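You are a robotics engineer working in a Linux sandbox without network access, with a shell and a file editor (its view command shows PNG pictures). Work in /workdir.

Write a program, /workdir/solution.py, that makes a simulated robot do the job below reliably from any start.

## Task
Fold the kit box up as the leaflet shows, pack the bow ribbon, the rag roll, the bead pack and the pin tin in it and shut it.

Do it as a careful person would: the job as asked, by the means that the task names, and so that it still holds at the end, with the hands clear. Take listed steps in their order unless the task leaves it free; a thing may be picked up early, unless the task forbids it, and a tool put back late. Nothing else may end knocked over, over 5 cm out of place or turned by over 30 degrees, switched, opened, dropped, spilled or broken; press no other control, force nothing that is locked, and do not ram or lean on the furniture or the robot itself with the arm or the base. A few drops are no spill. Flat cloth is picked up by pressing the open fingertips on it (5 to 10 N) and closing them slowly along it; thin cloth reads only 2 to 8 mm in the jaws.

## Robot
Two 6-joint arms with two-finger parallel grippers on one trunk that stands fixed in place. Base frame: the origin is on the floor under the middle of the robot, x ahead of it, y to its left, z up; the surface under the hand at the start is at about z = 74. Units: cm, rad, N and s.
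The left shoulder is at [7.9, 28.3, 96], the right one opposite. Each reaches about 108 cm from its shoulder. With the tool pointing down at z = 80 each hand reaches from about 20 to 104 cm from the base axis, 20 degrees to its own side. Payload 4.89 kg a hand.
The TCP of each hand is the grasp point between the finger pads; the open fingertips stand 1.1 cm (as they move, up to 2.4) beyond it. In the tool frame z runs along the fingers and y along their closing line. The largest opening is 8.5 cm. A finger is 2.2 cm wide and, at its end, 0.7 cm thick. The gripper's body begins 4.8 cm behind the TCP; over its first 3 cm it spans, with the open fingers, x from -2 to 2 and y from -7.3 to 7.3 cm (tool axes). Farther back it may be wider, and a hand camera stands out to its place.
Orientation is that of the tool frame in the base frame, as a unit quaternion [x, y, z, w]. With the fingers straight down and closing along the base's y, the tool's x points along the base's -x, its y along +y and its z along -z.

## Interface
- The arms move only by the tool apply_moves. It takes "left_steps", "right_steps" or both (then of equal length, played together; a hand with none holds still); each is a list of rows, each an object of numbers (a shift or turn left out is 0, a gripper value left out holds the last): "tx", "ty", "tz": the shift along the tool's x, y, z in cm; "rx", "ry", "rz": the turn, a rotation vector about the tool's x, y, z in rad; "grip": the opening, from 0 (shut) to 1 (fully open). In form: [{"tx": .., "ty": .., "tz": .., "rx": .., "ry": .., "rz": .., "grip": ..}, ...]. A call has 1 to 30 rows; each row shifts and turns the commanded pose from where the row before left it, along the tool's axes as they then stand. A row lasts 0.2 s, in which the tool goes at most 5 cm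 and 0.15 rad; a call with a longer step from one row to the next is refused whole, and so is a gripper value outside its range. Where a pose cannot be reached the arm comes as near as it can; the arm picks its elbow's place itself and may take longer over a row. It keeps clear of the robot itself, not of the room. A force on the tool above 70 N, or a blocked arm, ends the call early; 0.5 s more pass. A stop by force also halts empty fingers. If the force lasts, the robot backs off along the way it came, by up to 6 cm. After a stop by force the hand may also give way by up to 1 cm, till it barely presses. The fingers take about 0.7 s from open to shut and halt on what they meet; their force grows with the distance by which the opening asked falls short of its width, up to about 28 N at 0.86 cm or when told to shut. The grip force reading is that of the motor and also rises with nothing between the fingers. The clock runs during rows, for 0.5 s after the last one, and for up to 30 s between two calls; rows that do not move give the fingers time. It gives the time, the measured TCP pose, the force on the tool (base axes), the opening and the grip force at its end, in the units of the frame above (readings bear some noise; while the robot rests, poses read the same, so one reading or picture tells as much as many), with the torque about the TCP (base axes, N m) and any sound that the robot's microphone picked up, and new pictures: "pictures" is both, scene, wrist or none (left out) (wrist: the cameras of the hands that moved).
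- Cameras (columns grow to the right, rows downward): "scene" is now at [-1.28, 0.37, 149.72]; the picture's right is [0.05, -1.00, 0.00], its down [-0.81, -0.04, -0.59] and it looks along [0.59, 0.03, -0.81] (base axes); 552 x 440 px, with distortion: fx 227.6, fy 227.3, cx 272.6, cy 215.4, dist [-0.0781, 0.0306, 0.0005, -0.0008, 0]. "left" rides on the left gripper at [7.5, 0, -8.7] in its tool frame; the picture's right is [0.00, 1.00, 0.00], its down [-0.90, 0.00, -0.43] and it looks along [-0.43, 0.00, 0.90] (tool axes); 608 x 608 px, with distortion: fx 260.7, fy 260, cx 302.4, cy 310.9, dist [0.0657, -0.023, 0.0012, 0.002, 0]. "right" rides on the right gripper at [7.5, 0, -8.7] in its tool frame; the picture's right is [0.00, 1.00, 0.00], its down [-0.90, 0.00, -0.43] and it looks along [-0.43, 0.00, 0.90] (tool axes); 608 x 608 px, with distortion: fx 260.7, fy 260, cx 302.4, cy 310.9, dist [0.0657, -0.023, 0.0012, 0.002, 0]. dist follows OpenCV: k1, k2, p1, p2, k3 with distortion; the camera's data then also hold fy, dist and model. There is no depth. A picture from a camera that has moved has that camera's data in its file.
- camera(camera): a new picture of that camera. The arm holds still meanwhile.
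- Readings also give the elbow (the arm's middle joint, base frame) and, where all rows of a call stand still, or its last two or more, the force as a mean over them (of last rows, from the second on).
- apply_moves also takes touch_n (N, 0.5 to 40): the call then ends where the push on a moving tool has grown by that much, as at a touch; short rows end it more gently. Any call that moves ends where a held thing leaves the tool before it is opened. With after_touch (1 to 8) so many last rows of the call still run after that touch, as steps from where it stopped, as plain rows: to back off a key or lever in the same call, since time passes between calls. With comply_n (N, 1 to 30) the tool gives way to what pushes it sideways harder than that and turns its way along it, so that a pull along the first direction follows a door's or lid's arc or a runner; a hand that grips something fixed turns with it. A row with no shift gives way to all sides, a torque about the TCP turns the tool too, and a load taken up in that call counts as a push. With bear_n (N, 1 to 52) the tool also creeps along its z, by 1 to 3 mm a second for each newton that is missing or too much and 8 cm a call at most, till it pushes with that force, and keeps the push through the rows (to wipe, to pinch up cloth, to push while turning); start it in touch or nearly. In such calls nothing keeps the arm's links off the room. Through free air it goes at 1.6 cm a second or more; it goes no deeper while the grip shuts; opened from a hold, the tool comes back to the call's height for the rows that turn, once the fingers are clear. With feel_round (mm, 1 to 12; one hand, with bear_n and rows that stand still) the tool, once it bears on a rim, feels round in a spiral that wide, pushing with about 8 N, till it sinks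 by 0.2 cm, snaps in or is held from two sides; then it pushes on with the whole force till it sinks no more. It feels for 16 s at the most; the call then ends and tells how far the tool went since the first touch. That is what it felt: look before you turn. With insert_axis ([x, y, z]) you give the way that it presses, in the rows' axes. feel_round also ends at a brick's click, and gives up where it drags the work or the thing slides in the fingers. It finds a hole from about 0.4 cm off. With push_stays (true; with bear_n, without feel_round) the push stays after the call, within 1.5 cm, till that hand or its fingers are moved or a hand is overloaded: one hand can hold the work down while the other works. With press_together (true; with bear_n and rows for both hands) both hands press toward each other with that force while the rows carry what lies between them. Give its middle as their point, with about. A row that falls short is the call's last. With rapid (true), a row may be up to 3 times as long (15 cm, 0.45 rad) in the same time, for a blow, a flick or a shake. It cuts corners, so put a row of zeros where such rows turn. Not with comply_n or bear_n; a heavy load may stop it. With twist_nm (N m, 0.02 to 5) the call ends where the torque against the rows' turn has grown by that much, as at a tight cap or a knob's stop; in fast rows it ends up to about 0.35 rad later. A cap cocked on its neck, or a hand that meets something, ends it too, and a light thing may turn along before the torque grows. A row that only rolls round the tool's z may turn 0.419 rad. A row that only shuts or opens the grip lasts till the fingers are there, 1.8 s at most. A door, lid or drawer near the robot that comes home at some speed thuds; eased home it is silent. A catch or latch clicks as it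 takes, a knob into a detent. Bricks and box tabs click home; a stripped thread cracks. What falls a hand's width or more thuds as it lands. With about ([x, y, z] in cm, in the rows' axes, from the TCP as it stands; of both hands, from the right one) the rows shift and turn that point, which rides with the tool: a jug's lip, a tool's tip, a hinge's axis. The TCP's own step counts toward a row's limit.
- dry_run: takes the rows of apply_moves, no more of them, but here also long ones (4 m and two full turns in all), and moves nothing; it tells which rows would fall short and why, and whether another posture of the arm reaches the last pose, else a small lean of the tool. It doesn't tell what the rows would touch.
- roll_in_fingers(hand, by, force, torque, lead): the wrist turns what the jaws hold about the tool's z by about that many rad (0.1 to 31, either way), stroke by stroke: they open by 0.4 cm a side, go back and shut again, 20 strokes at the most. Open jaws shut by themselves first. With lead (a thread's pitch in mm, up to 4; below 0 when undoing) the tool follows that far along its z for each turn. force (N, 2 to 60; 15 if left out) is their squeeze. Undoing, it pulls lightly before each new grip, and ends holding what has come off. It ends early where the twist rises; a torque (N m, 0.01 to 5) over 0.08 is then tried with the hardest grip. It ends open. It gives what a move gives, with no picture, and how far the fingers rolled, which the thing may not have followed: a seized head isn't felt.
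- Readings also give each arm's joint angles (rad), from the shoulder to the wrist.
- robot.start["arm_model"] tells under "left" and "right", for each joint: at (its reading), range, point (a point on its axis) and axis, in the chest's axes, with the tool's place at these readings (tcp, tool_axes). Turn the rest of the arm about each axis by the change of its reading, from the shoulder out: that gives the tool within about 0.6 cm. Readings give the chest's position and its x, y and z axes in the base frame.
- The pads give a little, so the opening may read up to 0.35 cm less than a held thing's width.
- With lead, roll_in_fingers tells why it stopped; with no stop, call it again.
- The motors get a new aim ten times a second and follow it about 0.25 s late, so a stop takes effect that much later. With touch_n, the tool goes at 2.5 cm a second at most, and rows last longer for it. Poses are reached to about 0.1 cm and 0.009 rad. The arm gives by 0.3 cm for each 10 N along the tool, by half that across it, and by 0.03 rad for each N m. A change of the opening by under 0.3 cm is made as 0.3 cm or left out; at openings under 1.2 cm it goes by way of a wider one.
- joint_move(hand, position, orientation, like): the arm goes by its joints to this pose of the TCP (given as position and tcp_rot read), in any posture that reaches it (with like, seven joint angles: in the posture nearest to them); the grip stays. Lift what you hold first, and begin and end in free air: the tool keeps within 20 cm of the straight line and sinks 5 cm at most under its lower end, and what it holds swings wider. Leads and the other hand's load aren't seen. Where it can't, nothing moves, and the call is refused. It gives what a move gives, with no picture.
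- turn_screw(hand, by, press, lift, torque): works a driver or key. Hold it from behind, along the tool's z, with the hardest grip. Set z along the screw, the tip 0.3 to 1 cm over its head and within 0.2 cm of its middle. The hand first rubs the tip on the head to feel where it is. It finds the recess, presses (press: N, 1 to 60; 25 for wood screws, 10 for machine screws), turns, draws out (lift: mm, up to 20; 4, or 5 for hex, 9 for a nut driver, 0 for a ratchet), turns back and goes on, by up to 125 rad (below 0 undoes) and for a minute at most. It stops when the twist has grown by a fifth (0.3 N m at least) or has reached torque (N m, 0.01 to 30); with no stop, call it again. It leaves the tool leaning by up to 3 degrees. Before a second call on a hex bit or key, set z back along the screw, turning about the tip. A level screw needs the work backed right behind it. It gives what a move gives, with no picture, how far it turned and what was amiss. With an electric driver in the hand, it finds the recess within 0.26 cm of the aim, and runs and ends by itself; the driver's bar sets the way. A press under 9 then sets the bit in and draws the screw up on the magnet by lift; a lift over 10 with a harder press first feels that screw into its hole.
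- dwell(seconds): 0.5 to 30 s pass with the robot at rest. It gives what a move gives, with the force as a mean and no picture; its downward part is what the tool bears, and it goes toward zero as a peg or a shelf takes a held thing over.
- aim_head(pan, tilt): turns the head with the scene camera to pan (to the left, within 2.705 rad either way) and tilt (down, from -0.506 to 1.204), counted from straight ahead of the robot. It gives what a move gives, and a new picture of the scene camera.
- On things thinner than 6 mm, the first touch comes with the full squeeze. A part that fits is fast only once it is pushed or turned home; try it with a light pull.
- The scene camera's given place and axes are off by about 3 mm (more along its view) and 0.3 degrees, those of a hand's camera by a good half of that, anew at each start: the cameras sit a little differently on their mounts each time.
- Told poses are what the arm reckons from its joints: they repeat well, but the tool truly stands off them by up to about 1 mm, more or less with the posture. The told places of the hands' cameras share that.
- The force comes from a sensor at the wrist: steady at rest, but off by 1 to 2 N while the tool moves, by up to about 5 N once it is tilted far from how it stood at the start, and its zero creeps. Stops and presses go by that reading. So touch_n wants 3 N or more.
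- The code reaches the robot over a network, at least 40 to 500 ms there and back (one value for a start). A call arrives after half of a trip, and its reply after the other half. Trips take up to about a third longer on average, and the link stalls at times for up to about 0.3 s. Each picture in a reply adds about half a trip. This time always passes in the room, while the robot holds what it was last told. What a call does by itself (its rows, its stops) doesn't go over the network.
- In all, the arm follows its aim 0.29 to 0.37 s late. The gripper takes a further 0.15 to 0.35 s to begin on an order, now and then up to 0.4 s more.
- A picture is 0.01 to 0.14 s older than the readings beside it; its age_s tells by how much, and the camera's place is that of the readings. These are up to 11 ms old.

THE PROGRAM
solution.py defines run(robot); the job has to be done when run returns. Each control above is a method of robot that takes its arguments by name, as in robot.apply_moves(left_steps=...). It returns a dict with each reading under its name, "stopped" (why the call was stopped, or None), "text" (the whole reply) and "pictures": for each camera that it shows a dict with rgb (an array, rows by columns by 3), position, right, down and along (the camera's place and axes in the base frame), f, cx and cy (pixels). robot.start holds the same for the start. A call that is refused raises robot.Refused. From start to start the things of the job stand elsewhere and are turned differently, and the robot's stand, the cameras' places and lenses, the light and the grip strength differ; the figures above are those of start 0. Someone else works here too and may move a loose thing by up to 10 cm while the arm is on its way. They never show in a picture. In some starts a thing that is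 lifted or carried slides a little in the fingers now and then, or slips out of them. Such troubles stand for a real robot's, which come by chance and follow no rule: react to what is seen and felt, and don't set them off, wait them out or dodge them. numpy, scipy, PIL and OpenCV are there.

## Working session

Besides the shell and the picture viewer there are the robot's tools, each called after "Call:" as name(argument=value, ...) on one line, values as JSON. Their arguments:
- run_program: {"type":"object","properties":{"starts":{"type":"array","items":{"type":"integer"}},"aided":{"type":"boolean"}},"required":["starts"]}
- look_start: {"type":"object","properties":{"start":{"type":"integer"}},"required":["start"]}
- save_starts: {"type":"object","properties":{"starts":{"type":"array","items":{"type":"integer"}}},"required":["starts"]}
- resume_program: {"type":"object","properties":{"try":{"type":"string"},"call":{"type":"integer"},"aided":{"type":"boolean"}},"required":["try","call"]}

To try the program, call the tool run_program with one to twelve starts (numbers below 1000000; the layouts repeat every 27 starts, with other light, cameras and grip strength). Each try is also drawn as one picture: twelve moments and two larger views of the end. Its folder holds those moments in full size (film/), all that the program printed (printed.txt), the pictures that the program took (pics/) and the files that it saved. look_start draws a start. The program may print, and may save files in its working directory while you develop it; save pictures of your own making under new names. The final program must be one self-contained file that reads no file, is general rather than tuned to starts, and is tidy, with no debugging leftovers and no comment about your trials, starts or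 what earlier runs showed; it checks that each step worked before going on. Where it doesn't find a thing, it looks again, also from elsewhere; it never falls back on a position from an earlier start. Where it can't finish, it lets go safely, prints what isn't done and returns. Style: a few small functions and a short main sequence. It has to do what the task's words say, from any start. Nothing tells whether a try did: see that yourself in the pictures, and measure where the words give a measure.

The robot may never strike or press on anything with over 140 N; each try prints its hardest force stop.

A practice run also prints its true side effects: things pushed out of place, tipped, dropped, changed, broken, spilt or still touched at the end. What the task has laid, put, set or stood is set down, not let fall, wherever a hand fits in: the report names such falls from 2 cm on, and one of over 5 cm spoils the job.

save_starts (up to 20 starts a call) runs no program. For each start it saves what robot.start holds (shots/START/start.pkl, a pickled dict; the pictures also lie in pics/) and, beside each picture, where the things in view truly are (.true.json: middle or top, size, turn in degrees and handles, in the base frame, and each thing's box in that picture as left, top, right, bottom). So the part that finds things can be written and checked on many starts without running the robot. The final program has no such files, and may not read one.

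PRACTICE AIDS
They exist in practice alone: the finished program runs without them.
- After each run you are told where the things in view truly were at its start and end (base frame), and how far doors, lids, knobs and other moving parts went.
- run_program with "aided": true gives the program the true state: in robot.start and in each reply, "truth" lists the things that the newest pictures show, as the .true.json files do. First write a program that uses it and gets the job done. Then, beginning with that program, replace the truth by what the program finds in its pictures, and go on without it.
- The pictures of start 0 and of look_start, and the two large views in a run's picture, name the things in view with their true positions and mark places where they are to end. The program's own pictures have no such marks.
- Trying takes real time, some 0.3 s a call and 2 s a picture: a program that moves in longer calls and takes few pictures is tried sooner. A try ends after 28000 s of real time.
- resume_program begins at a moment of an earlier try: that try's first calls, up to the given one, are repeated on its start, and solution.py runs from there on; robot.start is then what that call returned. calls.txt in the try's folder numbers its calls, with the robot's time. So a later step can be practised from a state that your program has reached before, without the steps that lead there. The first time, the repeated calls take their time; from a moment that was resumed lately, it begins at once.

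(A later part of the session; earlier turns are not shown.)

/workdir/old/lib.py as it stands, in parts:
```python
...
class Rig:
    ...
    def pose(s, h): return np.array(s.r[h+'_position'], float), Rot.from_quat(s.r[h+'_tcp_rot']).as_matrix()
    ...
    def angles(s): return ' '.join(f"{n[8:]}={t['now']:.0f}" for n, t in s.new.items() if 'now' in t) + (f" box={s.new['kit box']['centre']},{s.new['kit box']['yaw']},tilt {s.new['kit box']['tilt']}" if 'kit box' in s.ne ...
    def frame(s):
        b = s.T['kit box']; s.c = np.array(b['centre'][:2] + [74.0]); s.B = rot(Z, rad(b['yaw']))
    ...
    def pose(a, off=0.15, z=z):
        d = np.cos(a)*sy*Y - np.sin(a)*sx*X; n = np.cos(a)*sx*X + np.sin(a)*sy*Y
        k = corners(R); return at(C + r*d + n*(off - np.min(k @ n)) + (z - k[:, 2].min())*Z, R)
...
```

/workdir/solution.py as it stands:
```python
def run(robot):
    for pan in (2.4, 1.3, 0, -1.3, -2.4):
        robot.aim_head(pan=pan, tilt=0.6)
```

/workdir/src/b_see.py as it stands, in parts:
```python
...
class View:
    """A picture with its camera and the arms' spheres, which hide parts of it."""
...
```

View /workdir/m1.png

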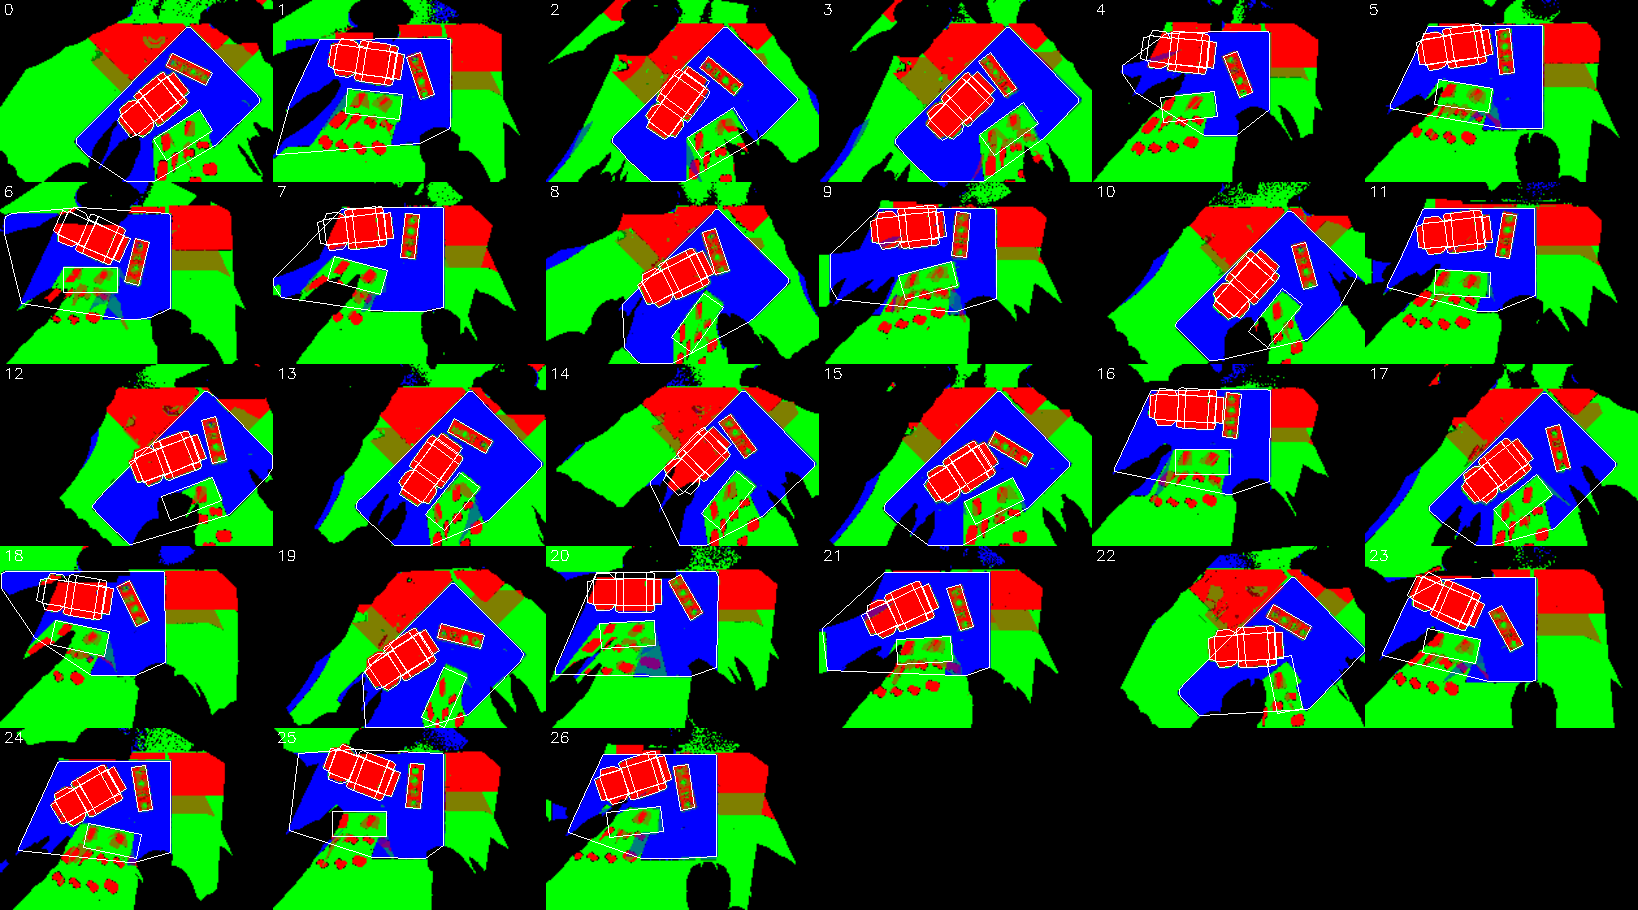

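```bash
cd /workdir && cat > src/a_geom.py <<'EOF'
"""Fold the kit box, pack the four goods and shut the lid.

Card springs back, so each panel is bent past its place.  After every move the box is measured
again, by fitting a hinged model of it to the edges in the hands' pictures.  Units: cm, degrees, N.
"""
import itertools
import re
from collections import namedtuple

import cv2
import numpy as np
from scipy import ndimage
from scipy.spatial import ConvexHull, cKDTree
from scipy.spatial.distance import cdist
from scipy.spatial.transform import Rotation

X, Y, Z = np.eye(3)
TABLE = 74.0
SIDE = {'left': 1, 'right': -1}
OTHER = {'left': 'right', 'right': 'left'}


class Failed(Exception):
    """A step cannot be done."""


# ---------------------------------------------------------------- geometry
# A place is (origin, yaw).  A pose is (point between the fingertips, tool axes, opening).

def sin(a):
    return np.sin(np.radians(a))


def cos(a):
    return np.cos(np.radians(a))


def norm(v):
    return np.linalg.norm(v, axis=-1)


def unit(v):
    return v / np.maximum(norm(v), 1e-9)[..., None]


def rot(axis, angle):
    x, y, z = axis
    k = np.array([[0, -z, y], [z, 0, -x], [-y, x, 0]])
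    return np.eye(3) + sin(angle) * k + (1 - cos(angle)) * k @ k


def heading(angle):
    return cos(angle) * X + sin(angle) * Y


def placed(points, place):
    return points @ rot(Z, place[1]).T + place[0]


def unplaced(points, place):
    return (points - place[0]) @ rot(Z, place[1])


def inverse(place):
    return unplaced(np.zeros(3), place), -place[1]


def carried(poses, R, t):
    return [(R @ tip + t, R @ axes, gap) for tip, axes, gap in poses]


def posed(poses, place):
    return carried(poses, rot(Z, place[1]), place[0])


def upright(x):
    """Tool axes with the fingers down and the camera toward x."""
    return np.column_stack([x, (x[1], -x[0], 0), -Z])


def tip_length(gap):
    """How far the fingertips stand beyond the TCP."""
    return 0.96 * np.sqrt(5.715 ** 2 - (gap / 2 - 0.49) ** 2) - 3.042


def shifted(pose, by):
    return pose[0] + by, pose[1], pose[2]


def raised(pose, by):
    return shifted(pose, by * Z)


def backed(pose, by):
    return shifted(pose, -by * pose[1][:, 2])


def gaping(pose, gap):
    return pose[0], pose[1], gap


def turned(pose, point, axis, angle):
    R = rot(axis, angle)
    return point + R @ (pose[0] - point), R @ pose[1], pose[2]


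def stack(poses):
    return tuple(np.array(part, float) for part in zip(*poses))


def between(keys, n):
    """n even steps from each key to the next, without the first key."""
    keys = np.array(keys, float)
    return [state for a, b in zip(keys, keys[1:]) for state in np.linspace(a, b, n + 1)[1:]]


def rectangle(x0, x1, y0, y1, z=0.0):
    return np.array([[x0, y0, z], [x1, y0, z], [x1, y1, z], [x0, y1, z]], float)


def trace(outline, step):
    """Points along a closed outline, with its direction at each."""
    points, ways = [], []
    for a, b in zip(outline, np.roll(outline, -1, 0)):
        n = max(1, round(norm(b - a) / step))
        points += [a + (b - a) * (i + 0.5) / n for i in range(n)]
        ways += [unit(b - a)] * n
    return np.array(points), np.array(ways)


def sheet(outline, step=0.8):
    """Points all over a convex outline."""
    middle, rim = outline.mean(0), np.r_[outline, trace(outline, step)[0]]
    return np.concatenate([middle + k * (rim - middle) for k in (1, 0.75, 0.5, 0.25)])


def depth_inside(outline, points):
    """How far points lie within a convex outline, seen from above."""
    sides = ConvexHull(outline[:, :2]).equations
    return -(points[..., :2] @ sides[:, :2].T + sides[:, 2]).max(-1)


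# ---------------------------------------------------------------- the arms

# Spheres of the hand: x, y, z in the tool's axes, radius, and how y follows the opening.
FINGER = [(0, 0.3, 1.3, 0.8, 0.5), (0, 0.5, -0.3, 1.0, 0.5), (0, 1.3, -2.6, 1.5, 0.47),
          (0, 3.2, -4.6, 1.6, 0.33), (0, 5.0, -6.5, 1.6, 0.14), (0, 2.2, -9.0, 2.5, 0.25)]
HAND = np.array([(x, s * y, z, r, s * k) for x, y, z, r, k in FINGER for s in (1, -1)]
                + [(0, 0, -6.8, 2.4, 0), (8.5, 0, -10.2, 2.2, 0), (5.3, 0, -11.7, 1.4, 0), (-3.8, 0, -10.4, 2.4, 0)]
                + [(0, 0, z, 4.1, 0) for z in (-13, -16.5, -20, -24, -28)])
RADII = np.r_[HAND[:, 3], 4.3, 5.0, 4.3, 4.3, 4.3, 5.0, [4.6] * 8, [6.2] * 9]
TIPS, WRIST, UPPER_ARM = slice(0, 4), slice(0, 23), slice(38, None)
STAND = np.array([(16, y, z) for y in range(-58, 59, 2) for z in (72, 76, 80)]
                 + [(-8, 0, z) + r * heading(a) for a in range(0, 360, 30)
                    for z, r in [(z, 5) for z in range(84, 140, 4)] + [(142, 10), (148, 10)]], float)


def shoulder(hand):
    return np.array([6.0, 42.0 * SIDE[hand], 96.0])


def wrist_axes(hand, tip, z, gap):
    """Wrist centre, normal of the arm's plane and axis of the fifth joint."""
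    w = tip - (24.2 + tip_length(gap))[:, None] * z
    v = w - shoulder(hand)
    a = np.arctan2(v[:, 1], v[:, 0]) + np.arcsin(np.clip(13.4 * SIDE[hand] / norm(v[:, :2]), -1, 1))
    n = np.column_stack([-np.sin(a), np.cos(a), 0 * a])
    return w, n, unit(np.cross(z, n))


def wrist_roll(hand, tip, R, gap):
    e = wrist_axes(hand, tip, R[:, :, 2], gap)[2]
    return np.arctan2((e * R[:, :, 1]).sum(1), -(e * R[:, :, 0]).sum(1))


def arm_spheres(hand, poses):
    """Sphere centres from the fingertips to the shoulder, and the room left in the joints."""
    tip, R, gap = stack(poses)
    z, home = R[:, :, 2], shoulder(hand)
    local = np.repeat(HAND[None, :, :3], len(tip), 0)
    local[:, :, 1] += gap[:, None] * HAND[:, 4]
    local[:, :, 2] -= np.where(HAND[:, 2] > -5, 2.4, tip_length(gap)[:, None])
    w, n, e = wrist_axes(hand, tip, z, gap)
    inward = -SIDE[hand] * n
    wrist = w - 10 * e - 12.7 * inward
    v = wrist - 0.7 * inward - home
    far = norm(v)
    along = np.clip((far ** 2 + 42.5 ** 2 - 39.2 ** 2) / (2 * far), -42.5, 42.5)
    elbow = home + unit(v) * along[:, None] + np.cross(unit(v), n) * np.sqrt(42.5 ** 2 - along ** 2)[:, None]
    links = [w - 6.5 * e, w - 13 * e] + [wrist + k * inward for k in (10, 5.5, 1, -3)]
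    links += [wrist + (elbow - wrist) * t for t in np.linspace(0.12, 0.88, 8)]
    links += [elbow, elbow + 7 * inward] + [elbow + (home - elbow) * t + 13.8 * inward for t in np.linspace(0, 1, 6)]
    centres = np.concatenate([tip[:, None] + local @ R.transpose(0, 2, 1), np.stack(links + [home + 0 * w], 1)], 1)
    own = norm(centres[:, WRIST, None] - centres[:, None, UPPER_ARM]) - RADII[WRIST, None] - RADII[UPPER_ARM]
    return centres, np.min([81.0 - far, far - 17, norm((w - home)[:, :2]) - 20, own.min((1, 2)) - 1,
                            20 * (2.98 - np.abs(wrist_roll(hand, tip, R, gap))), 20 * (0.9 - np.abs((z * n).sum(1)))], 0)


def apart(a, b):
    """For each pose of one arm, its least distance from all poses of the other."""
    gaps = cdist(a.reshape(-1, 3), b.reshape(-1, 3)) - np.tile(RADII, len(a))[:, None] - np.tile(RADII, len(b))
    return gaps.reshape(len(a), -1).min(1)


def blend(hand, a, b):
    """Poses after a up to b, swinging round the shoulder and rolling the wrist the way that its joint allows."""
    tip, R, gap = stack([a, b])
    roll, v = wrist_roll(hand, tip, R, gap), tip - shoulder(hand)
    swing = np.degrees(np.arctan2(v[:, 1], v[:, 0]))
    ends = [np.r_[s, f, p @ rot(Z, s), axes[:, 2] @ rot(Z, s)] for s, f, p, axes in zip(swing, roll, v, R)]
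    turn = abs(roll[1] - roll[0]) + np.radians(abs(swing[1] - swing[0])) + norm(R[1, :, 2] - R[0, :, 2])
    states = np.array(between(ends, 1 + int(max(norm(tip[1] - tip[0]) / 3, turn / 0.12))))
    tips, z = (np.array([rot(Z, s[0]) @ s[k:k + 3] for s in states]) for k in (2, 5))
    tips, z, gaps = tips + shoulder(hand), unit(z), np.full(len(z), gap[1])
    back = -wrist_axes(hand, tips, z, gaps)[2]
    x = np.cos(states[:, 1:2]) * back + np.sin(states[:, 1:2]) * np.cross(z, back)
    return list(zip(tips, np.stack([x, np.cross(z, x), z], 2), gaps))[:-1] + [b]


# ---------------------------------------------------------------- the box
# Box frame: z up from the table, y toward the lid, the origin under the middle of the base.

Panel = namedtuple('Panel', 'parent crease way outline')


def box_panels():
    """Each panel of the flat blank, with a point on its crease and the way that leads from it."""
    def strip(half, y0, y1):
        return [(-half, y0), (-half, y1), (half, y1), (half, y0)]
    panels = {'base': (None, (0, 0), Y, strip(10.15, -9.16, 9.16)),
              'front': ('base', (0, -9.16), -Y, strip(10, -9.16, -14.46)),
              'top': ('front', (0, -14.46), -Y, strip(10, -14.46, -15.14)),
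              'inner': ('top', (0, -15.14), -Y, strip(9.85, -15.14, -20.35)),
              'back': ('base', (0, 9.16), Y, strip(10, 9.16, 14.45)),
              'lid': ('back', (0, 14.45), Y, strip(9.7, 14.45, 31.75)),
              'flap': ('lid', (0, 31.75), Y, [(-9.3, 31.75), (-8.2, 36.25), (8.2, 36.25), (9.3, 31.75)])}
    wing = [(9.7, 14.9), (11.2, 15.7), (12.5, 17), (13.5, 18.6), (14.2, 20.5), (14.2, 29.4), (9.7, 31.1)]
    ear = [(10.4, 8.82), (10.4, 14.7), (14.4, 14.7), (15.4, 12.7), (15.4, 8.82)]
    side = [(10.15, -8.82), (15.5, -8.82), (15.5, 8.82), (10.15, 8.82)]
    for name, s in (('left', -1), ('right', 1)):
        panels[name + ' side'] = ('base', (10.15 * s, 0), s * X, np.multiply(side, (s, 1)))
        panels[name + ' wing'] = ('lid', (9.7 * s, 24.5), s * X, np.multiply(wing, (s, 1)))
        for end, t in (('front', -1), ('back', 1)):
            panels[f'{name} {end} ear'] = (name + ' side', (12.9 * s, 8.82 * t), t * Y, np.multiply(ear, (s, t)))
    return {name: Panel(parent, np.r_[crease, 0.15], way, np.c_[outline, np.full(len(outline), 0.15)])
            for name, (parent, crease, way, outline) in panels.items()}


PANELS = box_panels()
SHEETS = {name: sheet(panel.outline) for name, panel in PANELS.items()}
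SIDES, WINGS = ('left side', 'right side'), ('left wing', 'right wing')
EARS = ('left front ear', 'right front ear', 'left back ear', 'right back ear')
ROLL, LID = ('front', 'top', 'inner'), ('back', 'lid', 'flap') + WINGS


def family(name):
    """A panel and all that hang on it."""
    return [name] + [n for child, panel in PANELS.items() if panel.parent == name for n in family(child)]


def folded(name, angles):
    """Turn and shift that take a panel from the flat blank to its place in the box frame."""
    parent, crease, way, _ = PANELS[name]
    if parent is None:
        return np.eye(3), np.zeros(3)
    R, t = folded(parent, angles)
    turn = rot((way[1], -way[0], 0), angles[name])
    return R @ turn, R @ (crease - turn @ crease) + t


def on_panel(name, angles, points):
    R, t = folded(name, angles)
    return points @ R.T + t


def card_points(angles, names=PANELS):
    return np.concatenate([on_panel(name, angles, SHEETS[name]) for name in names])
EOF
cat > src/c_rig.py <<'EOF'


# ---------------------------------------------------------------- moving and planning

Option = namedtuple('Option', 'cost poses data', defaults=[None])
Rated = namedtuple('Rated', 'score room spheres option')
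Choice = namedtuple('Choice', 'score room hand job other')


class Task:
    """The ways to do a step: options for one hand, and maybe pins for the other, all in the box frame.

    The touched panels are no obstacles, the resting ones need the table under them, and tips holds the
    box's own turn and shift at each pose.
    """

    def __init__(self, angles, jobs, pins=(), touched=(), resting=(), hands=tuple(SIDE), tips=()):
        self.jobs, self.pins, self.hands, self.tips = jobs, pins, hands, tips
        self.resting = np.concatenate([PANELS[name].outline for name in ('base', *resting)])
        self.card, self.untouched = (standing(card_points(angles, [n for n in PANELS if n not in skip]), tips)
                                     for skip in ((), touched))


def standing(points, all_of_them=False):
    return cKDTree(np.r_[[-99 * Z], points if all_of_them else points[points[:, 2] > 0.8]])


def parking(hand, swing):
    way = heading(swing * SIDE[hand])
    return shoulder(hand) + 44 * way + 9 * Z, upright(-way), 8.5


class Cell:
    """The robot with its commanded poses, and what is known of the box and the things round it."""

    def __init__(self, robot):
        self.robot, self.reply = robot, robot.start
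        self.aim = {hand: self.measured(hand) for hand in SIDE}
        self.mounts = {camera: np.zeros(6) for camera in ('scene', *SIDE)}
        self.place, self.angles = (TABLE * Z, 0.0), dict.fromkeys(PANELS, 0.0)
        self.table, self.fixtures, self.things = rectangle(-200, 200, -200, 200), cKDTree(STAND), {}

    def measured(self, hand):
        R = Rotation.from_quat(self.reply[hand + '_tcp_rot']).as_matrix()
        gap = float(np.clip(self.reply[hand + '_finger_gap'], 0, 8.5))
        return self.reply[hand + '_position'] + tip_length(gap) * R[:, 2], R, gap

    def force(self, hand):
        return np.array(self.reply[hand + '_wrist_force'], float)

    def avoid(self, **things):
        """Note the points of things that the arms keep clear of."""
        self.things.update(things)
        self.fixtures = cKDTree(np.concatenate([STAND, *self.things.values()]))

    def view(self, camera):
        self.reply = self.robot.camera(camera=camera)
        return self.shown(camera)

    def shown(self, camera):
        arms = np.concatenate([arm_spheres(hand, [self.measured(hand)])[0][0] for hand in SIDE])
        return View(camera, self.reply['pictures'][camera], arms)

    def wait(self, seconds):
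        self.reply = self.robot.dwell(seconds=seconds)

    def rows(self, hand, poses, step):
        """Rows for apply_moves, each with the number of the pose that it leads to."""
        for k, ((tip0, R0, gap0), (tip1, R1, gap1)) in enumerate(zip([self.aim[hand]] + poses, poses)):
            shift = tip1 - tip_length(gap1) * R1[:, 2] - tip0 + tip_length(gap0) * R0[:, 2]
            turn = Rotation.from_matrix(R0.T @ R1).as_rotvec()
            n = 1 + int(max(norm(shift) / step, norm(turn) / 0.145))
            for i in range(n):
                axes = R0 @ Rotation.from_rotvec(turn * i / n).as_matrix()
                values = np.r_[axes.T @ shift / n, turn / n, gap1 / 8.5]
                yield k, dict(zip(('tx', 'ty', 'tz', 'rx', 'ry', 'rz', 'grip'), map(float, values)))

    def move(self, hand, poses, step=4.5, holding=False, **options):
        """Go through poses of the base frame; tells whether the last one was reached."""
        numbers, rows = zip(*self.rows(hand, poses, step))
        for i in range(0, len(rows), 30):
            self.reply = self.robot.apply_moves(**{hand + '_steps': list(rows[i:i + 30])}, **options)
            done = not self.reply['stopped'] and 'out of reach' not in self.reply['text']
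            if not done:
                break
        if done and 'bear_n' not in options:
            self.aim[hand] = poses[-1]
            return True
        tip, R, gap = self.measured(hand)
        self.aim[hand] = tip + (tip_length(poses[-1][2]) - tip_length(gap)) * R[:, 2], R, poses[-1][2]
        lost = re.search(r'row (\d+).*left the tool', self.reply['text'])
        if lost and not holding:
            return self.move(hand, poses[numbers[min(i + int(lost[1]), len(rows) - 1)]:], step, **options)
        return done

    def work(self, hand, poses, step=4.5, **options):
        """Go through poses of the box frame; tells whether the last one was reached."""
        return self.move(hand, posed(poses, self.place), step, **options)

    def room(self, hand, poses, place, card, tips=(), load=0.0):
        """Spheres of the arm at poses of the base frame, and at each pose its least margin."""
        spheres, joints = arm_spheres(hand, poses)
        local = unplaced(spheres, place)
        for k, (R, t) in enumerate(tips):
            local[k::len(tips)] = (local[k::len(tips)] - t) @ R
        things = np.minimum(*(tree.query(points, distance_upper_bound=10)[0]
                              for tree, points in ((self.fixtures, spheres), (card, local)))) - RADII
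        things[:, TIPS] += 1.0 - load
        table = (spheres[..., 2] - RADII - TABLE)[:, TIPS.stop:]
        return spheres, np.min([joints, things.min(1), table.min(1)], 0)

    def route(self, hand, goal, load=0.0):
        """Poses that lead through free air to a pose of the base frame, or None."""
        start, card = self.aim[hand], standing(card_points(self.angles))
        other = arm_spheres(OTHER[hand], [self.aim[OTHER[hand]]])[0]
        dice, best = np.random.default_rng(0), (-0.7, None)
        for attempt in range(250):
            stops = [start, goal]
            if attempt:
                direct, spread = [start] + blend(hand, start, goal), 3 + attempt / 12
                at = np.sort(dice.choice([0, 0, 0.25, 0.5, 0.75, 1, 1], dice.integers(1, 3)))
                lift = spread * dice.uniform(-0.3, 1.3) * Z
                stops[1:1] = [shifted(direct[round(t * (len(direct) - 1))], lift + dice.normal(0, spread / 2, 3) * [1, 1, 0])
                              for t in at]
            path = [pose for a, b in zip(stops, stops[1:]) for pose in blend(hand, a, b) + [b]]
            spheres, room = self.room(hand, [start] + path, self.place, card, load=load)
            room = np.minimum(room, apart(spheres, other) - 1)
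            gone = np.r_[0, np.cumsum(norm(np.diff(spheres, axis=0)).max(1))]
            wanted = np.min([room[0] + gone / 8, room[-1] + (gone[-1] - gone) / 8, 0 * gone + 2], 0)
            best = max(best, ((room - wanted).min(), path), key=lambda item: item[0])
            if best[0] > -0.15:
                break
        blocked = apart(arm_spheres(hand, [goal])[0], other)[0] < 0.5
        return None if blocked else best[1]

    def travel(self, hand, goal):
        """Go through free air to a pose of the base frame; the other arm makes way if it has to."""
        path = self.route(hand, goal)
        for swing in (25, 55, 85, 115):
            if path is None:
                aside = self.route(OTHER[hand], parking(OTHER[hand], swing))
                path = aside and self.move(OTHER[hand], aside) and self.route(hand, goal) or None
        if path is None or not self.move(hand, path + [goal] * 2):
            raise Failed(f'the {hand} arm finds no free way')

    def ranked(self, hand, options, place, card, tips):
        spheres, room = self.room(hand, posed([pose for option in options for pose in option.poses], place), place, card, tips)
        cuts = np.cumsum([len(option.poses) for option in options])[:-1]
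        rated = [Rated(min(r.min(), 2.5) - option.cost, r.min(), s, option)
                 for option, s, r in zip(options, np.split(spheres, cuts), np.split(room, cuts))]
        return sorted((item for item in rated if item.room > -1), key=lambda item: -item.score)

    def idle(self, hand, place, n):
        """Options for a hand with nothing to do: stay, or swing aside."""
        poses = [self.aim[hand]] + [parking(hand, swing) for swing in (25, 55, 85, 115)]
        return [Option(0.05 * k, posed([pose], inverse(place)) * n) for k, pose in enumerate(poses)]

    def choose(self, task, place):
        """The hand, its job and the other hand's part with the most room all round."""
        best, support = Choice(-9, -9, None, None, None), depth_inside(self.table, placed(task.resting, place)).min() + 1
        for hand in task.hands if support > -1 else ():
            jobs = self.ranked(hand, task.jobs, place, task.untouched, task.tips)
            others = jobs and self.ranked(OTHER[hand], task.pins or self.idle(OTHER[hand], place, len(task.tips) or 1),
                                          place, task.card, task.tips)
            for job, other in itertools.product(jobs[:30], others[:200]):
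                room, cost = min(job.room, other.room, support, 2.5), job.option.cost + other.option.cost
                if room - cost > best.score:
                    room = min(room, apart(job.spheres, other.spheres).min() - (1 if task.pins else 3))
                    best = max(best, Choice(room - cost, room, hand, job.option, other.option), key=lambda item: item.score)
        return best

    def bring(self, choice):
        """Take both hands to the first poses of their parts."""
        if choice.room < -0.3:
            raise Failed('there is no room for the hands')
        for hand, option in [(OTHER[choice.hand], choice.other), (choice.hand, choice.job)] * 2:
            goal = posed(option.poses[:1], self.place)[0]
            if norm(goal[0] - self.aim[hand][0]) + np.abs(goal[1] - self.aim[hand][1]).max() + abs(goal[2] - self.aim[hand][2]) > 0.01:
                self.travel(hand, goal)

    def better_place(self, tasks):
        """The nearest place with ample room for the tasks to which the box can be slid, or None."""
        card, (origin, yaw) = card_points(self.angles)[::3], self.place

        def free(step):
            places = [(origin + t * step * [1, 1, 0], yaw + t * step[2]) for t in np.linspace(1, 0, 8)]
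            gaps = [self.fixtures.query(placed(card, place), distance_upper_bound=3)[0].min() for place in places]
            return (gaps[0] > 1.5 and min(gaps) > min(gaps[-1], 1.5) - 0.3
                    and depth_inside(self.table, placed(PANELS['base'].outline, places[0])).min() > 1)
        steps = np.array(list(itertools.product(range(-24, 25, 2), range(-24, 25, 2), range(-48, 49, 6))), float)
        costs = norm(steps * [1, 1, 0.3]) / 15
        best = min(self.choose(task, self.place).room for task in tasks) + 0.3, None
        for cost, step in sorted(zip(costs, steps), key=lambda item: item[0]):
            if 1.5 - cost < best[0]:
                break
            if free(step):
                place, score = (origin + step * [1, 1, 0], yaw + step[2]), 1.5 - cost
                for task in tasks:
                    score = min(score, self.choose(task, place).room - cost) if score > best[0] else score
                best = max(best, (score, place), key=lambda item: item[0])
        return best[1]
EOF
```

```text
(no output)
```

```bash
cd /workdir && ls runs | tail -12; sed -n '/^def run/,$p' runs/072*/solution.py; cut -c1-200 runs/072*/printed.txt | head -60
```

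```text
069_start14
070_start14
071_start14
072_start14
073_start14
074_start14
075_start14
076_start0
076_start1
077_start1
078_start16
078_start8
def run(robot):
    global TILT
    cell = setup(robot, 65.28, -6.59, -132.1)
    cell.angles.update(flap=23)
    hand = 'right'
    site = PANELS['flap'][1], Y, upright(np.sign((rot(Z, -cell.yaw) @ cell.aim[hand][1])[0, 0]) * X)
    print(rot(Z, -cell.yaw) @ cell.aim[hand][1])
    site = PANELS['flap'][1], Y, rot(Z, -cell.yaw) @ cell.aim[hand][1]
    (first, *poses), tilts = scoop(site, 4.5, 23, 132)
    cell.work(hand, [raised(first, 5), raised(first, 1.0), first], step=2)
    cell.move(hand, cell.world(poses)); cell.move(hand, cell.world(tilts)); report(cell, hand, 'tilted', 'flap')
    cell.move(hand, cell.world(tilts[::-2] + [tilts[0]] + [tilts[0][:2] + (6.0,)] * 3 + [raised(tilts[0], 5)[:2] + (6.0,)])); report(cell, hand, 'rest', 'flap')
    look(cell)
    tip_over(cell, 'back')
    look(cell)
    pack_all(cell)
    look(cell)
    raise_lid(cell, np.linspace((34.1, -1), (40, 56), 15), np.linspace((40, 56), (42, 25), 8))
    shut_lid(cell)
    absorb(robot.camera(camera='scene'))
[[-0.98 -0.01  0.21]
 [-0.02  1.   -0.03]
 [-0.21 -0.04 -0.98]]
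[746] tilted: flap=128.2 err [-0.11  0.02  0.06] F [0.88 0.52 0.5 ] gap 0.33 [65.28 -6.59] -132.1
[750] rest: flap=68.5 err [-0.03  0.05  0.  ] F [ 0.23  0.34 -0.7 ] gap 6.05 [65.28 -6.59] -132.1
   few truths 2
   plan right room 0.4
      joints [28.58 28.32 30.68 29.03 23.46 17.16 10.59] things [6.51 0.62 6.48 9.12 7.33 4.81 0.43] [13 13 13  0  4  4 15] table [11.32  5.39  7.05  7.86  7.72  6.67  4.8 ]
('right side', -1, 35, 5.0)
[772] tipped 18: back=15.6 err [-0.09  0.02 -0.04] F [-0.67 -0.74  2.5 ] gap 0.33 [65.28 -6.59] -132.1
[775] tipped 37: back=32.4 err [-0.11  0.04 -0.06] F [-1.11 -1.01  2.7 ] gap 0.29 [65.28 -6.59] -132.1
[778] tipped 55: back=51.5 err [-0.08 -0.03 -0.08] F [-0.49  0.1   1.9 ] gap 0.29 [65.28 -6.59] -132.1
[780] tipped 74: back=70.5 err [-0.05 -0.05 -0.06] F [-1.12  0.34  1.9 ] gap 0.29 [65.28 -6.59] -132.1
[783] tipped 92: back=89.4 err [ 0.05 -0.03 -0.03] F [-0.58  2.58  4.4 ] gap 0.29 [65.28 -6.59] -132.1
[814]    rest: back=34.0 err [ 0.17 -0.1  -0.18] F [ 0.3   0.27 -0.6 ] gap 2.99 [65.28 -6.59] -132.1
   few truths 2
   plan left room 0.9
   plan left room 0.9
   plan left room 1.2
   plan left room 1.0
   few truths 2
   plan right room 3.9
(1, 1, 30, 21)
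[918] up [35.79 15.29]: back=39.0 lid=11.8 flap=68.2 left wing=91.4 right wing=89.7 err [ 0.12 -0.11  0.11] F [1.06 1.65 3.4 ] gap 0.29 [65.18 -6.59] -132.4
[921] up [37.89 35.64]: back=43.2 lid=28.5 flap=68.2 left wing=91.4 right wing=89.3 err [ 0.13 -0.02  0.21] F [2.31 2.66 6.4 ] gap 0.33 [65.18 -6.59] -132.4
[924] up [40. 56.]: back=43.8 lid=50.6 flap=68.2 left wing=91.4 right wing=88.8 err [0.17 0.02 0.17] F [1.45 3.9  7.  ] gap 0.33 [65.18 -6.59] -132.4
[929] rest: back=41.8 lid=22.8 flap=68.2 left wing=91.4 right wing=90.8 err [ 0.18 -0.06 -0.23] F [ 1.3   0.51 -0.6 ] gap 3.48 [65.18 -6.59] -132.4
   plan right room 1.6
[940] push [62.  90.  14.5  0.   8.5]: back=61.9 lid=28.3 flap=68.2 left wing=91.4 right wing=90.7 err [ 0.16 -0.06 -0.09] F [-0.56  0.85 -0.2 ] gap 8.51 [65.47 -6.32] -134.4
      slid [ 0.02 -0.01] 0.1
[944] push [ 88.  128.   13.6   0.    8.5]: lid=39.1 flap=68.1 left wing=91.4 right wing=90.7 err [ 0.08 -0.06 -0.07] F [-0.41  1.56  0.  ] gap 8.51 [65.47 -6.32] -134.4
      slid [ 0.03 -2.22] 1.4
[948] push [ 90.  148.   13.6   0.    8.5]: back=90.5 lid=57.0 flap=68.1 left wing=91.4 right wing=90.7 err [ 0.07 -0.05 -0.09] F [-0.35  0.64  0.9 ] gap 8.51 [65.47 -6.32] -134.4
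      slid [ 0.03 -0.16] -0.1
[951] push [ 90.  157.   13.6  15.    8.5]: back=90.5 lid=66.0 flap=68.1 left wing=91.4 right wing=90.7 err [ 0.06 -0.06 -0.05] F [-0.2   0.92  1.1 ] gap 8.51 [65.47 -6.32] -134.4
      slid [ 0.04 -0.23] -0.2
[954] push [ 90.   157.    13.6   15.     5.67]: lid=68.6 flap=78.7 left wing=91.4 right wing=90.7 err [ 0.09 -0.07 -0.08] F [-0.29 -0.56  0.5 ] gap 5.72 [65.47 -6.32] -134.4
      slid [ 0.04 -0.23] -0.2
[958] push [ 90.   157.    13.6   18.     4.95]: lid=71.9 flap=85.1 left wing=91.4 right wing=90.7 err [ 0.07 -0.02 -0.05] F [-0.22 -1.06  0.7 ] gap 4.93 [65.47 -6.32] -134.4
      slid [0.06 0.05] -0.4
[963] push [ 90.   157.    13.6   20.     4.15]: lid=72.8 flap=90.6 left wing=91.4 right wing=90.7 err [ 0.08 -0.03 -0.09] F [ 0.34 -0.92  0.5 ] gap 4.0 [65.47 -6.32] -134.4
      slid [0.06 0.47] -0.2
[968] push [ 90.   168.    13.6   24.     3.94]: lid=78.9 flap=83.5 left wing=91.3 right wing=90.6 err [0.06 0.05 0.66] F [ 3.49  2.44 14.3 ] gap 4.25 [65.47 -6.32] -134.4
      slid [0.06 0.59] -0.3
[972] push [ 90.  169.   13.6  10.    5.5]: lid=79.1 flap=81.6 left wing=91.2 right wing=90.4 err [0.01 0.16 0.9 ] F [ 2.07  2.45 20.1 ] gap 5.39 [65.47 -6.32] -134.4
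      slid [0.02 0.58] -0.0
[976] push [ 90.  174.   13.6   0.    5.5]: lid=83.8 flap=56.0 left wing=91.1 right wing=90.3 err [ 0.08 -0.04  0.01] F [-1.07 -0.48  1.9 ] gap 5.52 [65.47 -6.32] -134.4
      slid [0.03 0.41] -0.1
[981] push [ 90.  181.5  13.6   0.    5.5]: lid=88.1 flap=9.0 left wing=91.1 right wing=90.3 err [0.08 0.23 0.56] F [ 2.21  2.31 12.9 ] gap 5.63 [65.47 -6.32] -134.4
      slid [0.01 0.4 ] -0.1
[981] held: lid=88.1 flap=8.7 left wing=91.1 right wing=90.2 err [0.08 0.23 0.56] F [ 2.21  2.31 12.9 ] gap 5.63 [65.47 -6.32] -134.4
   ! right stopped in row 4 (right hand): the held thing left the tool; the commanded pose is now the measured one
[1019] free: lid=84.7 flap=28.5 left wing=91.1 right wing=90.2 err [-0.02  0.01 -0.11] F [-0.35  0.5  -0.2 ] gap 5.39 [65.47 -6.32] -134.4
[1025] free: lid=53.2 flap=31.8 left wing=91.1 right wing=90.2 err [-0.01  0.08 -0.1 ] F [-0.42  0.15 -0.9 ] gap 5.39 [65.47 -6.32] -134.4
[1025] free: lid=53.2 flap=31.8 left wing=91.1 right wing=90.2 err [-0.01  0.08 -0.1 ] F [-0.42  0.15 -0.9 ] gap 5.39 [65.47 -6.32] -134.4
[1025] free: lid=53.2 flap=31.8 left wing=91.1 right wing=90.2 err [-0.01  0.08 -0.1 ] F [-0.42  0.15 -0.9 ] gap 5.39 [65.47 -6.32] -134.4
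[1025] free: lid=53.2 flap=31.8 left wing=91.1 right wing=90.2 err [-0.01  0.08 -0.1 ] F [-0.42  0.15 -0.9 ] gap 5.39 [65.47 -6.32] -134.4
```

```bash
cd /workdir && cut -c1-220 runs/077*/printed.txt runs/075*/printed.txt| head -60; cut -c1-150 runs/059*/printed.txt | head -42
```

```text
1.0 37 [ -1.73   3.01 116.41] 6 left hand would fall short: row 4, 5, 6 (row 4: the arm would meet the other arm; short by 2.1 cm and 0.035 rad; no clear posture reaches the last pos
2.1 20 [ -2.06  -0.29 108.87] 8 every row is in reach
2.6 37 [ -0.89   4.78 119.75] 5 left hand would fall short: row 4, 5 (row 4: the arm would meet the other arm; short by 6.4 cm and 0.105 rad; no clear posture reaches the last pose f
3.4 22 [ -0.38  -2.77 115.63] 6 every row is in reach
3.8 37 [  1.05   3.66 118.4 ] 11 left hand would fall short: row 8, 9, 10, 11 (row 8: the arm would meet the other arm; short by 0.7 cm and 0.017 rad; no clear posture reaches the las
5.8 37 [ -0.64   9.19 125.59] 8 left hand would fall short: row 6, 7, 8 (row 6: the arm would meet the other arm; short by 3.2 cm and 0.07 rad; no clear posture reaches the last pose
6.0 21 [  1.94   1.   115.53] 6 every row is in reach
6.7 37 [  4.56   1.16 114.08] 6 left hand would fall short: row 5, 6 (row 5: the arm would meet the other arm; short by 4.1 cm and 0.087 rad; no clear posture reaches the last pose f
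7.3 37 [ -5.56  13.21 128.16] 9 left hand would fall short: row 8, 9 (row 8: the arm would meet the other arm; short by 5.8 cm and 0.14 rad; no clear posture reaches the last pose fr
7.3 37 [  0.85   9.97 126.73] 5 left hand would fall short: row 4, 5 (row 4: the arm would meet the other arm; short by 3.2 cm and 0.052 rad; no clear posture reaches the last pose f
7.4 37 [  3.83   6.26 122.73] 5 left hand would fall short: row 4, 5 (row 4: the arm would meet the other arm; short by 1.8 cm and 0.052 rad; no clear posture reaches the last pose f
7.6 37 [ -1.48  11.98 128.24] 6 left hand would fall short: row 5, 6 (row 5: the arm would meet the other arm; short by 7.0 cm and 0.14 rad; no clear posture reaches the last pose fr
8.6 37 [  3.22   9.34 126.37] 5 left hand would fall short: row 5 (row 5: the arm would meet the other arm; short by 7.2 cm and 0.314 rad; no clear posture reaches the last pose from
9.2 37 [  0.78  12.46 129.12] 6 left hand would fall short: row 5, 6 (row 5: the arm would meet the other arm; short by 2.3 cm and 0.017 rad; no clear posture reaches the last pose f
9.7 37 [  4.55   9.42 126.55] 8 left hand would fall short: row 8 (row 8: the arm would meet the other arm; short by 2.0 cm and 0.07 rad; no clear posture reaches the last pose from 
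9.8 22 [  2.99  -9.61 121.56] 5 every row is in reach
9.8 37 [  2.54  11.81 128.76] 6 left hand would fall short: row 5, 6 (row 5: the arm would meet the other arm; short by 3.4 cm and 0.07 rad; no clear posture reaches the last pose fr
9.9 37 [ -0.75  14.27 130.38] 6 every row is in reach
10.2 37 [  4.08  10.75 127.88] 4 left hand would fall short: row 4 (row 4: the arm would meet the other arm; short by 6.1 cm and 0.175 rad; no clear posture reaches the last pose from
10.2 22 [  5.51   6.36 126.05] 4 every row is in reach
10.5 37 [  2.55  12.66 129.52] 5 left hand would fall short: row 5 (row 5: the arm would meet the other arm; short by 0.6 cm and 0.0 rad; no clear posture reaches the last pose from h
10.5 37 [  5.79   8.94 126.07] 5 left hand would fall short: row 5 (row 5: the arm would meet the other arm; short by 8.3 cm and 0.122 rad; no clear posture reaches the last pose from
10.8 37 [  1.8   13.69 130.31] 6 left hand would fall short: row 6 (row 6: the arm would meet the other arm; short by 4.8 cm and 0.105 rad; no clear posture reaches the last pose from
11.0 37 [  2.72  13.14 129.96] 5 left hand would fall short: row 5 (row 5: the arm would meet the other arm; short by 8.7 cm and 0.122 rad; no clear posture reaches the last pose from
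11.0 37 [  7.73   6.28 122.79] 4 left hand would fall short: row 4 (row 4: the arm would meet the other arm; short by 1.7 cm and 0.07 rad; no clear posture reaches the last pose from 
11.1 37 [ -3.    16.51 131.58] 8 left hand would fall short: row 8 (row 8: the arm would meet the other arm; short by 4.2 cm and 0.087 rad; no clear posture reaches the last pose from
11.2 38 [  6.49   9.11 112.26] 5 left hand would fall short: row 5 (row 5: the arm would meet the other arm; short by 1.8 cm and 0.087 rad; no clear posture reaches the last pose from
11.2 37 [ -1.07  15.8  131.5 ] 5 every row is in reach
11.5 37 [  5.47  11.07 128.24] 6 left hand would fall short: row 5, 6 (row 5: the arm would meet the other arm; short by 4.1 cm and 0.035 rad; no clear posture reaches the last pose f
11.6 22 [  4.93 -10.09 110.3 ] 10 every row is in reach
11.8 37 [  3.62  13.43 130.28] 7 every row is in reach
11.8 22 [  7.57   5.43 111.06] 4 every row is in reach
11.9 37 [  1.14  15.41 131.58] 4 every row is in reach
11.9 37 [  5.97  11.1  128.28] 4 every row is in reach
11.9 37 [  7.43   8.93 126.01] 4 left hand would fall short: row 4 (row 4: the arm would meet the other arm; short by 2.9 cm and 0.035 rad; no clear posture reaches the last pose from
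12.2 37 [  6.78  10.53 127.71] 5 every row is in reach
12.4 37 [  3.94  14.02 130.78] 4 every row is in reach
12.5 38 [  6.57  11.26 116.03] 5 left hand would fall short: row 5 (row 5: the arm would meet the other arm; short by 2.9 cm and 0.07 rad; no clear posture reaches the last pose from 
12.6 37 [  8.76   7.82 124.65] 5 every row is in reach
12.6 37 [  1.45  16.05 132.09] 5 every row is in reach
12.7 37 [  8.11   9.32 126.4 ] 5 every row is in reach
12.9 37 [  5.17  13.47 130.38] 6 every row is in reach
12.9 37 [  5.62  13.01 130.  ] 4 every row is in reach
12.9 38 [  7.65  10.54 114.81] 6 left hand would fall short: row 6 (row 6: the arm would meet the other arm; short by 3.0 cm and 0.052 rad; no clear posture reaches the last pose from
13.0 37 [  7.58  10.78 127.93] 4 every row is in reach
13.2 37 [  3.2   15.68 132.  ] 5 every row is in reach
13.6 37 [  7.44  12.08 129.15] 4 every row is in reach
13.7 37 [  4.24  15.46 131.91] 5 every row is in reach
13.8 37 [  1.28  17.59 133.13] 3 every row is in reach
13.9 37 [  6.    14.06 130.87] 4 every row is in reach
13.9 38 [  8.05  11.68 116.57] 5 every row is in reach
14.1 37 [  9.99   8.82 125.67] 6 every row is in reach
14.5 38 [  9.79  10.   113.56] 7 every row is in reach
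14.5 37 [  6.88  14.11 130.9 ] 7 every row is in reach
14.7 37 [  6.54  14.72 131.39] 4 every row is in reach
14.7 38 [  8.53  12.45 117.6 ] 5 every row is in reach
14.8 37 [  6.63  14.83 131.47] 7 every row is in reach
15.0 37 [  5.42  16.15 132.45] 5 every row is in reach
15.2 37 [  8.23  13.59 130.42] 4 every row is in reach
15.3 37 [  6.41  15.69 132.12] 4 every row is in reach
   plan left room 0.7
[14] stroke: left side=28.4 err [-0.03  0.08  0.86] F [-2.09 -2.01 15.2 ] gap 7.08 [69.3  -9.59] -133.9
[17]      rest: left side=9.2 err [-0.05  0.    0.07] F [-0.36 -0.21 -0.8 ] gap 8.47 [69.3  -9.59] -133.9
[25] stroke: left side=38.3 err [-0.06  0.09  0.88] F [-3.44 -2.19 14.2 ] gap 6.93 [69.22 -9.68] -133.8
[28]      rest: left side=16.1 err [0.07 0.01 0.06] F [ 0.08  0.63 -0.7 ] gap 8.51 [69.22 -9.68] -133.8
[36] stroke: left side=45.5 err [-0.1   0.08  0.85] F [-3.59 -2.03 14.6 ] gap 6.75 [69.1  -9.83] -133.6
[39]      rest: left side=21.1 err [0.01 0.01 0.04] F [-0.22 -0.21 -0.8 ] gap 8.51 [69.1  -9.83] -133.6
[54] scooped f 10.0: left side=79.3 err [-0.08 -0.    0.28] F [-3.06 -0.69  5.9 ] gap 0.59 [ 68.94 -10.  ] -133.3
[58] tilted: left side=140.6 err [-0.12  0.01  0.49] F [-3.97 -2.64 12.7 ] gap 0.53 [ 68.94 -10.  ] -133.3
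[94]      rest: left side=85.4 err [0.03 0.01 0.06] F [ 0.07  0.07 -1.  ] gap 4.0 [ 68.94 -10.  ] -133.3
   plan left room 0.7
[106] stroke: right side=32.1 err [-0.07  0.1   0.87] F [ 1.46 -3.16 14.1 ] gap 7.08 [ 68.93 -10.  ] -133.3
[108]      rest: right side=11.3 err [-0.03  0.01  0.03] F [-0.35  0.08 -0.6 ] gap 8.51 [ 68.93 -10.  ] -133.3
[116] stroke: right side=44.4 err [-0.1   0.11  0.81] F [ 0.91 -0.24 12.4 ] gap 6.89 [69.03 -9.93] -133.4
[119]      rest: right side=20.5 err [-0.02  0.03  0.1 ] F [-0.07  0.07 -0.6 ] gap 8.47 [69.03 -9.93] -133.4
[133] scooped f 12.7: right side=87.0 err [-0.03 -0.01  0.35] F [ 0.32 -1.35  4.3 ] gap 0.35 [69.11 -9.87] -133.5
[137] tilted: right side=141.3 err [0.03 0.08 0.5 ] F [ 2.2  -2.46  8.2 ] gap 0.53 [69.11 -9.87] -133.5
[173]      rest: right side=86.2 err [-0.01 -0.03  0.08] F [-0.26  0.86 -0.4 ] gap 4.0 [69.11 -9.87] -133.5
   plan left room 2.5
(array([-4, 19,  0]), 0, 10)
[206] roll: left front ear=157.5 left side=84.6 err [-0.15  0.06  0.16] F [ 1.31  3.85 -0.7 ] gap 0.29 [69.13 -9.81] -133.4
   ! right stopped in row 4 (right hand): the held thing left the tool; the commanded pose is now the measured one
[228]    rest: left front ear=94.4 left side=83.7 err [-0.19  0.02  0.06] F [ 0.27 -0.57 -0.9 ] gap 2.99 [69.13 -9.81] -133.4
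   plan left room 2.4
(array([-4, 19,  0]), 0, 10)
[255] roll: right front ear=156.8 right side=87.5 err [-0.23 -0.15  0.16] F [ 1.18 -6.47  2.1 ] gap 0.33 [69.21 -9.74] -133.5
   ! right stopped in row 3 (right hand): the held thing left the tool; the commanded pose is now the measured one
[276]    rest: right front ear=92.8 right side=86.3 err [-0.27  0.04  0.08] F [-0.29 -0.28 -1.3 ] gap 2.99 [69.21 -9.74] -133.5
   plan right room 1.0
(array([ -4. , -17.5,   0. ]), 0, 10)
[307] roll: left back ear=157.0 left side=83.5 err [ 0.02 -0.15 -0.07] F [ 1.98 -3.65 -0.7 ] gap 0.33 [69.31 -9.65] -133.9
[328]    rest: left back ear=94.1 left side=82.8 err [-0.05  0.05 -0.1 ] F [ 0.36  0.35 -0.7 ] gap 2.99 [69.31 -9.65] -133.9
   plan right room 2.5
(array([ -4. , -17.5,   0. ]), 30, 10)
[356] roll: right back ear=156.6 right side=86.5 err [-0.06  0.02 -0.09] F [-0.98  0.31 -0.6 ] gap 0.33 [69.19 -9.48] -133.6
[376]    rest: right back ear=92.1 right side=86.0 err [-0.14  0.05 -0.17] F [-0.21  0.22  0.2 ] gap 2.99 [69.19 -9.48] -133.6
   plan right room 3.7
('right side', 1, 45, 0)
[393] tipped 19: front=11.0 err [-0.09  0.09 -0.01] F [-0.35  2.28  0.7 ] gap 0.29 [69.12 -9.45] -133.0
[396] tipped 38: front=15.3 err [-0.11  0.12 -0.04] F [-0.59  1.51  0.3 ] gap 0.33 [69.12 -9.45] -133.0
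[399] tipped 56: front=28.5 err [-0.12  0.14  0.03] F [1.3  2.86 2.1 ] gap 0.33 [69.12 -9.45] -133.0
[402] tipped 75: front=55.5 err [-0.1   0.16  0.1 ] F [1.79 2.63 2.8 ] gap 0.33 [69.12 -9.45] -133.0
```

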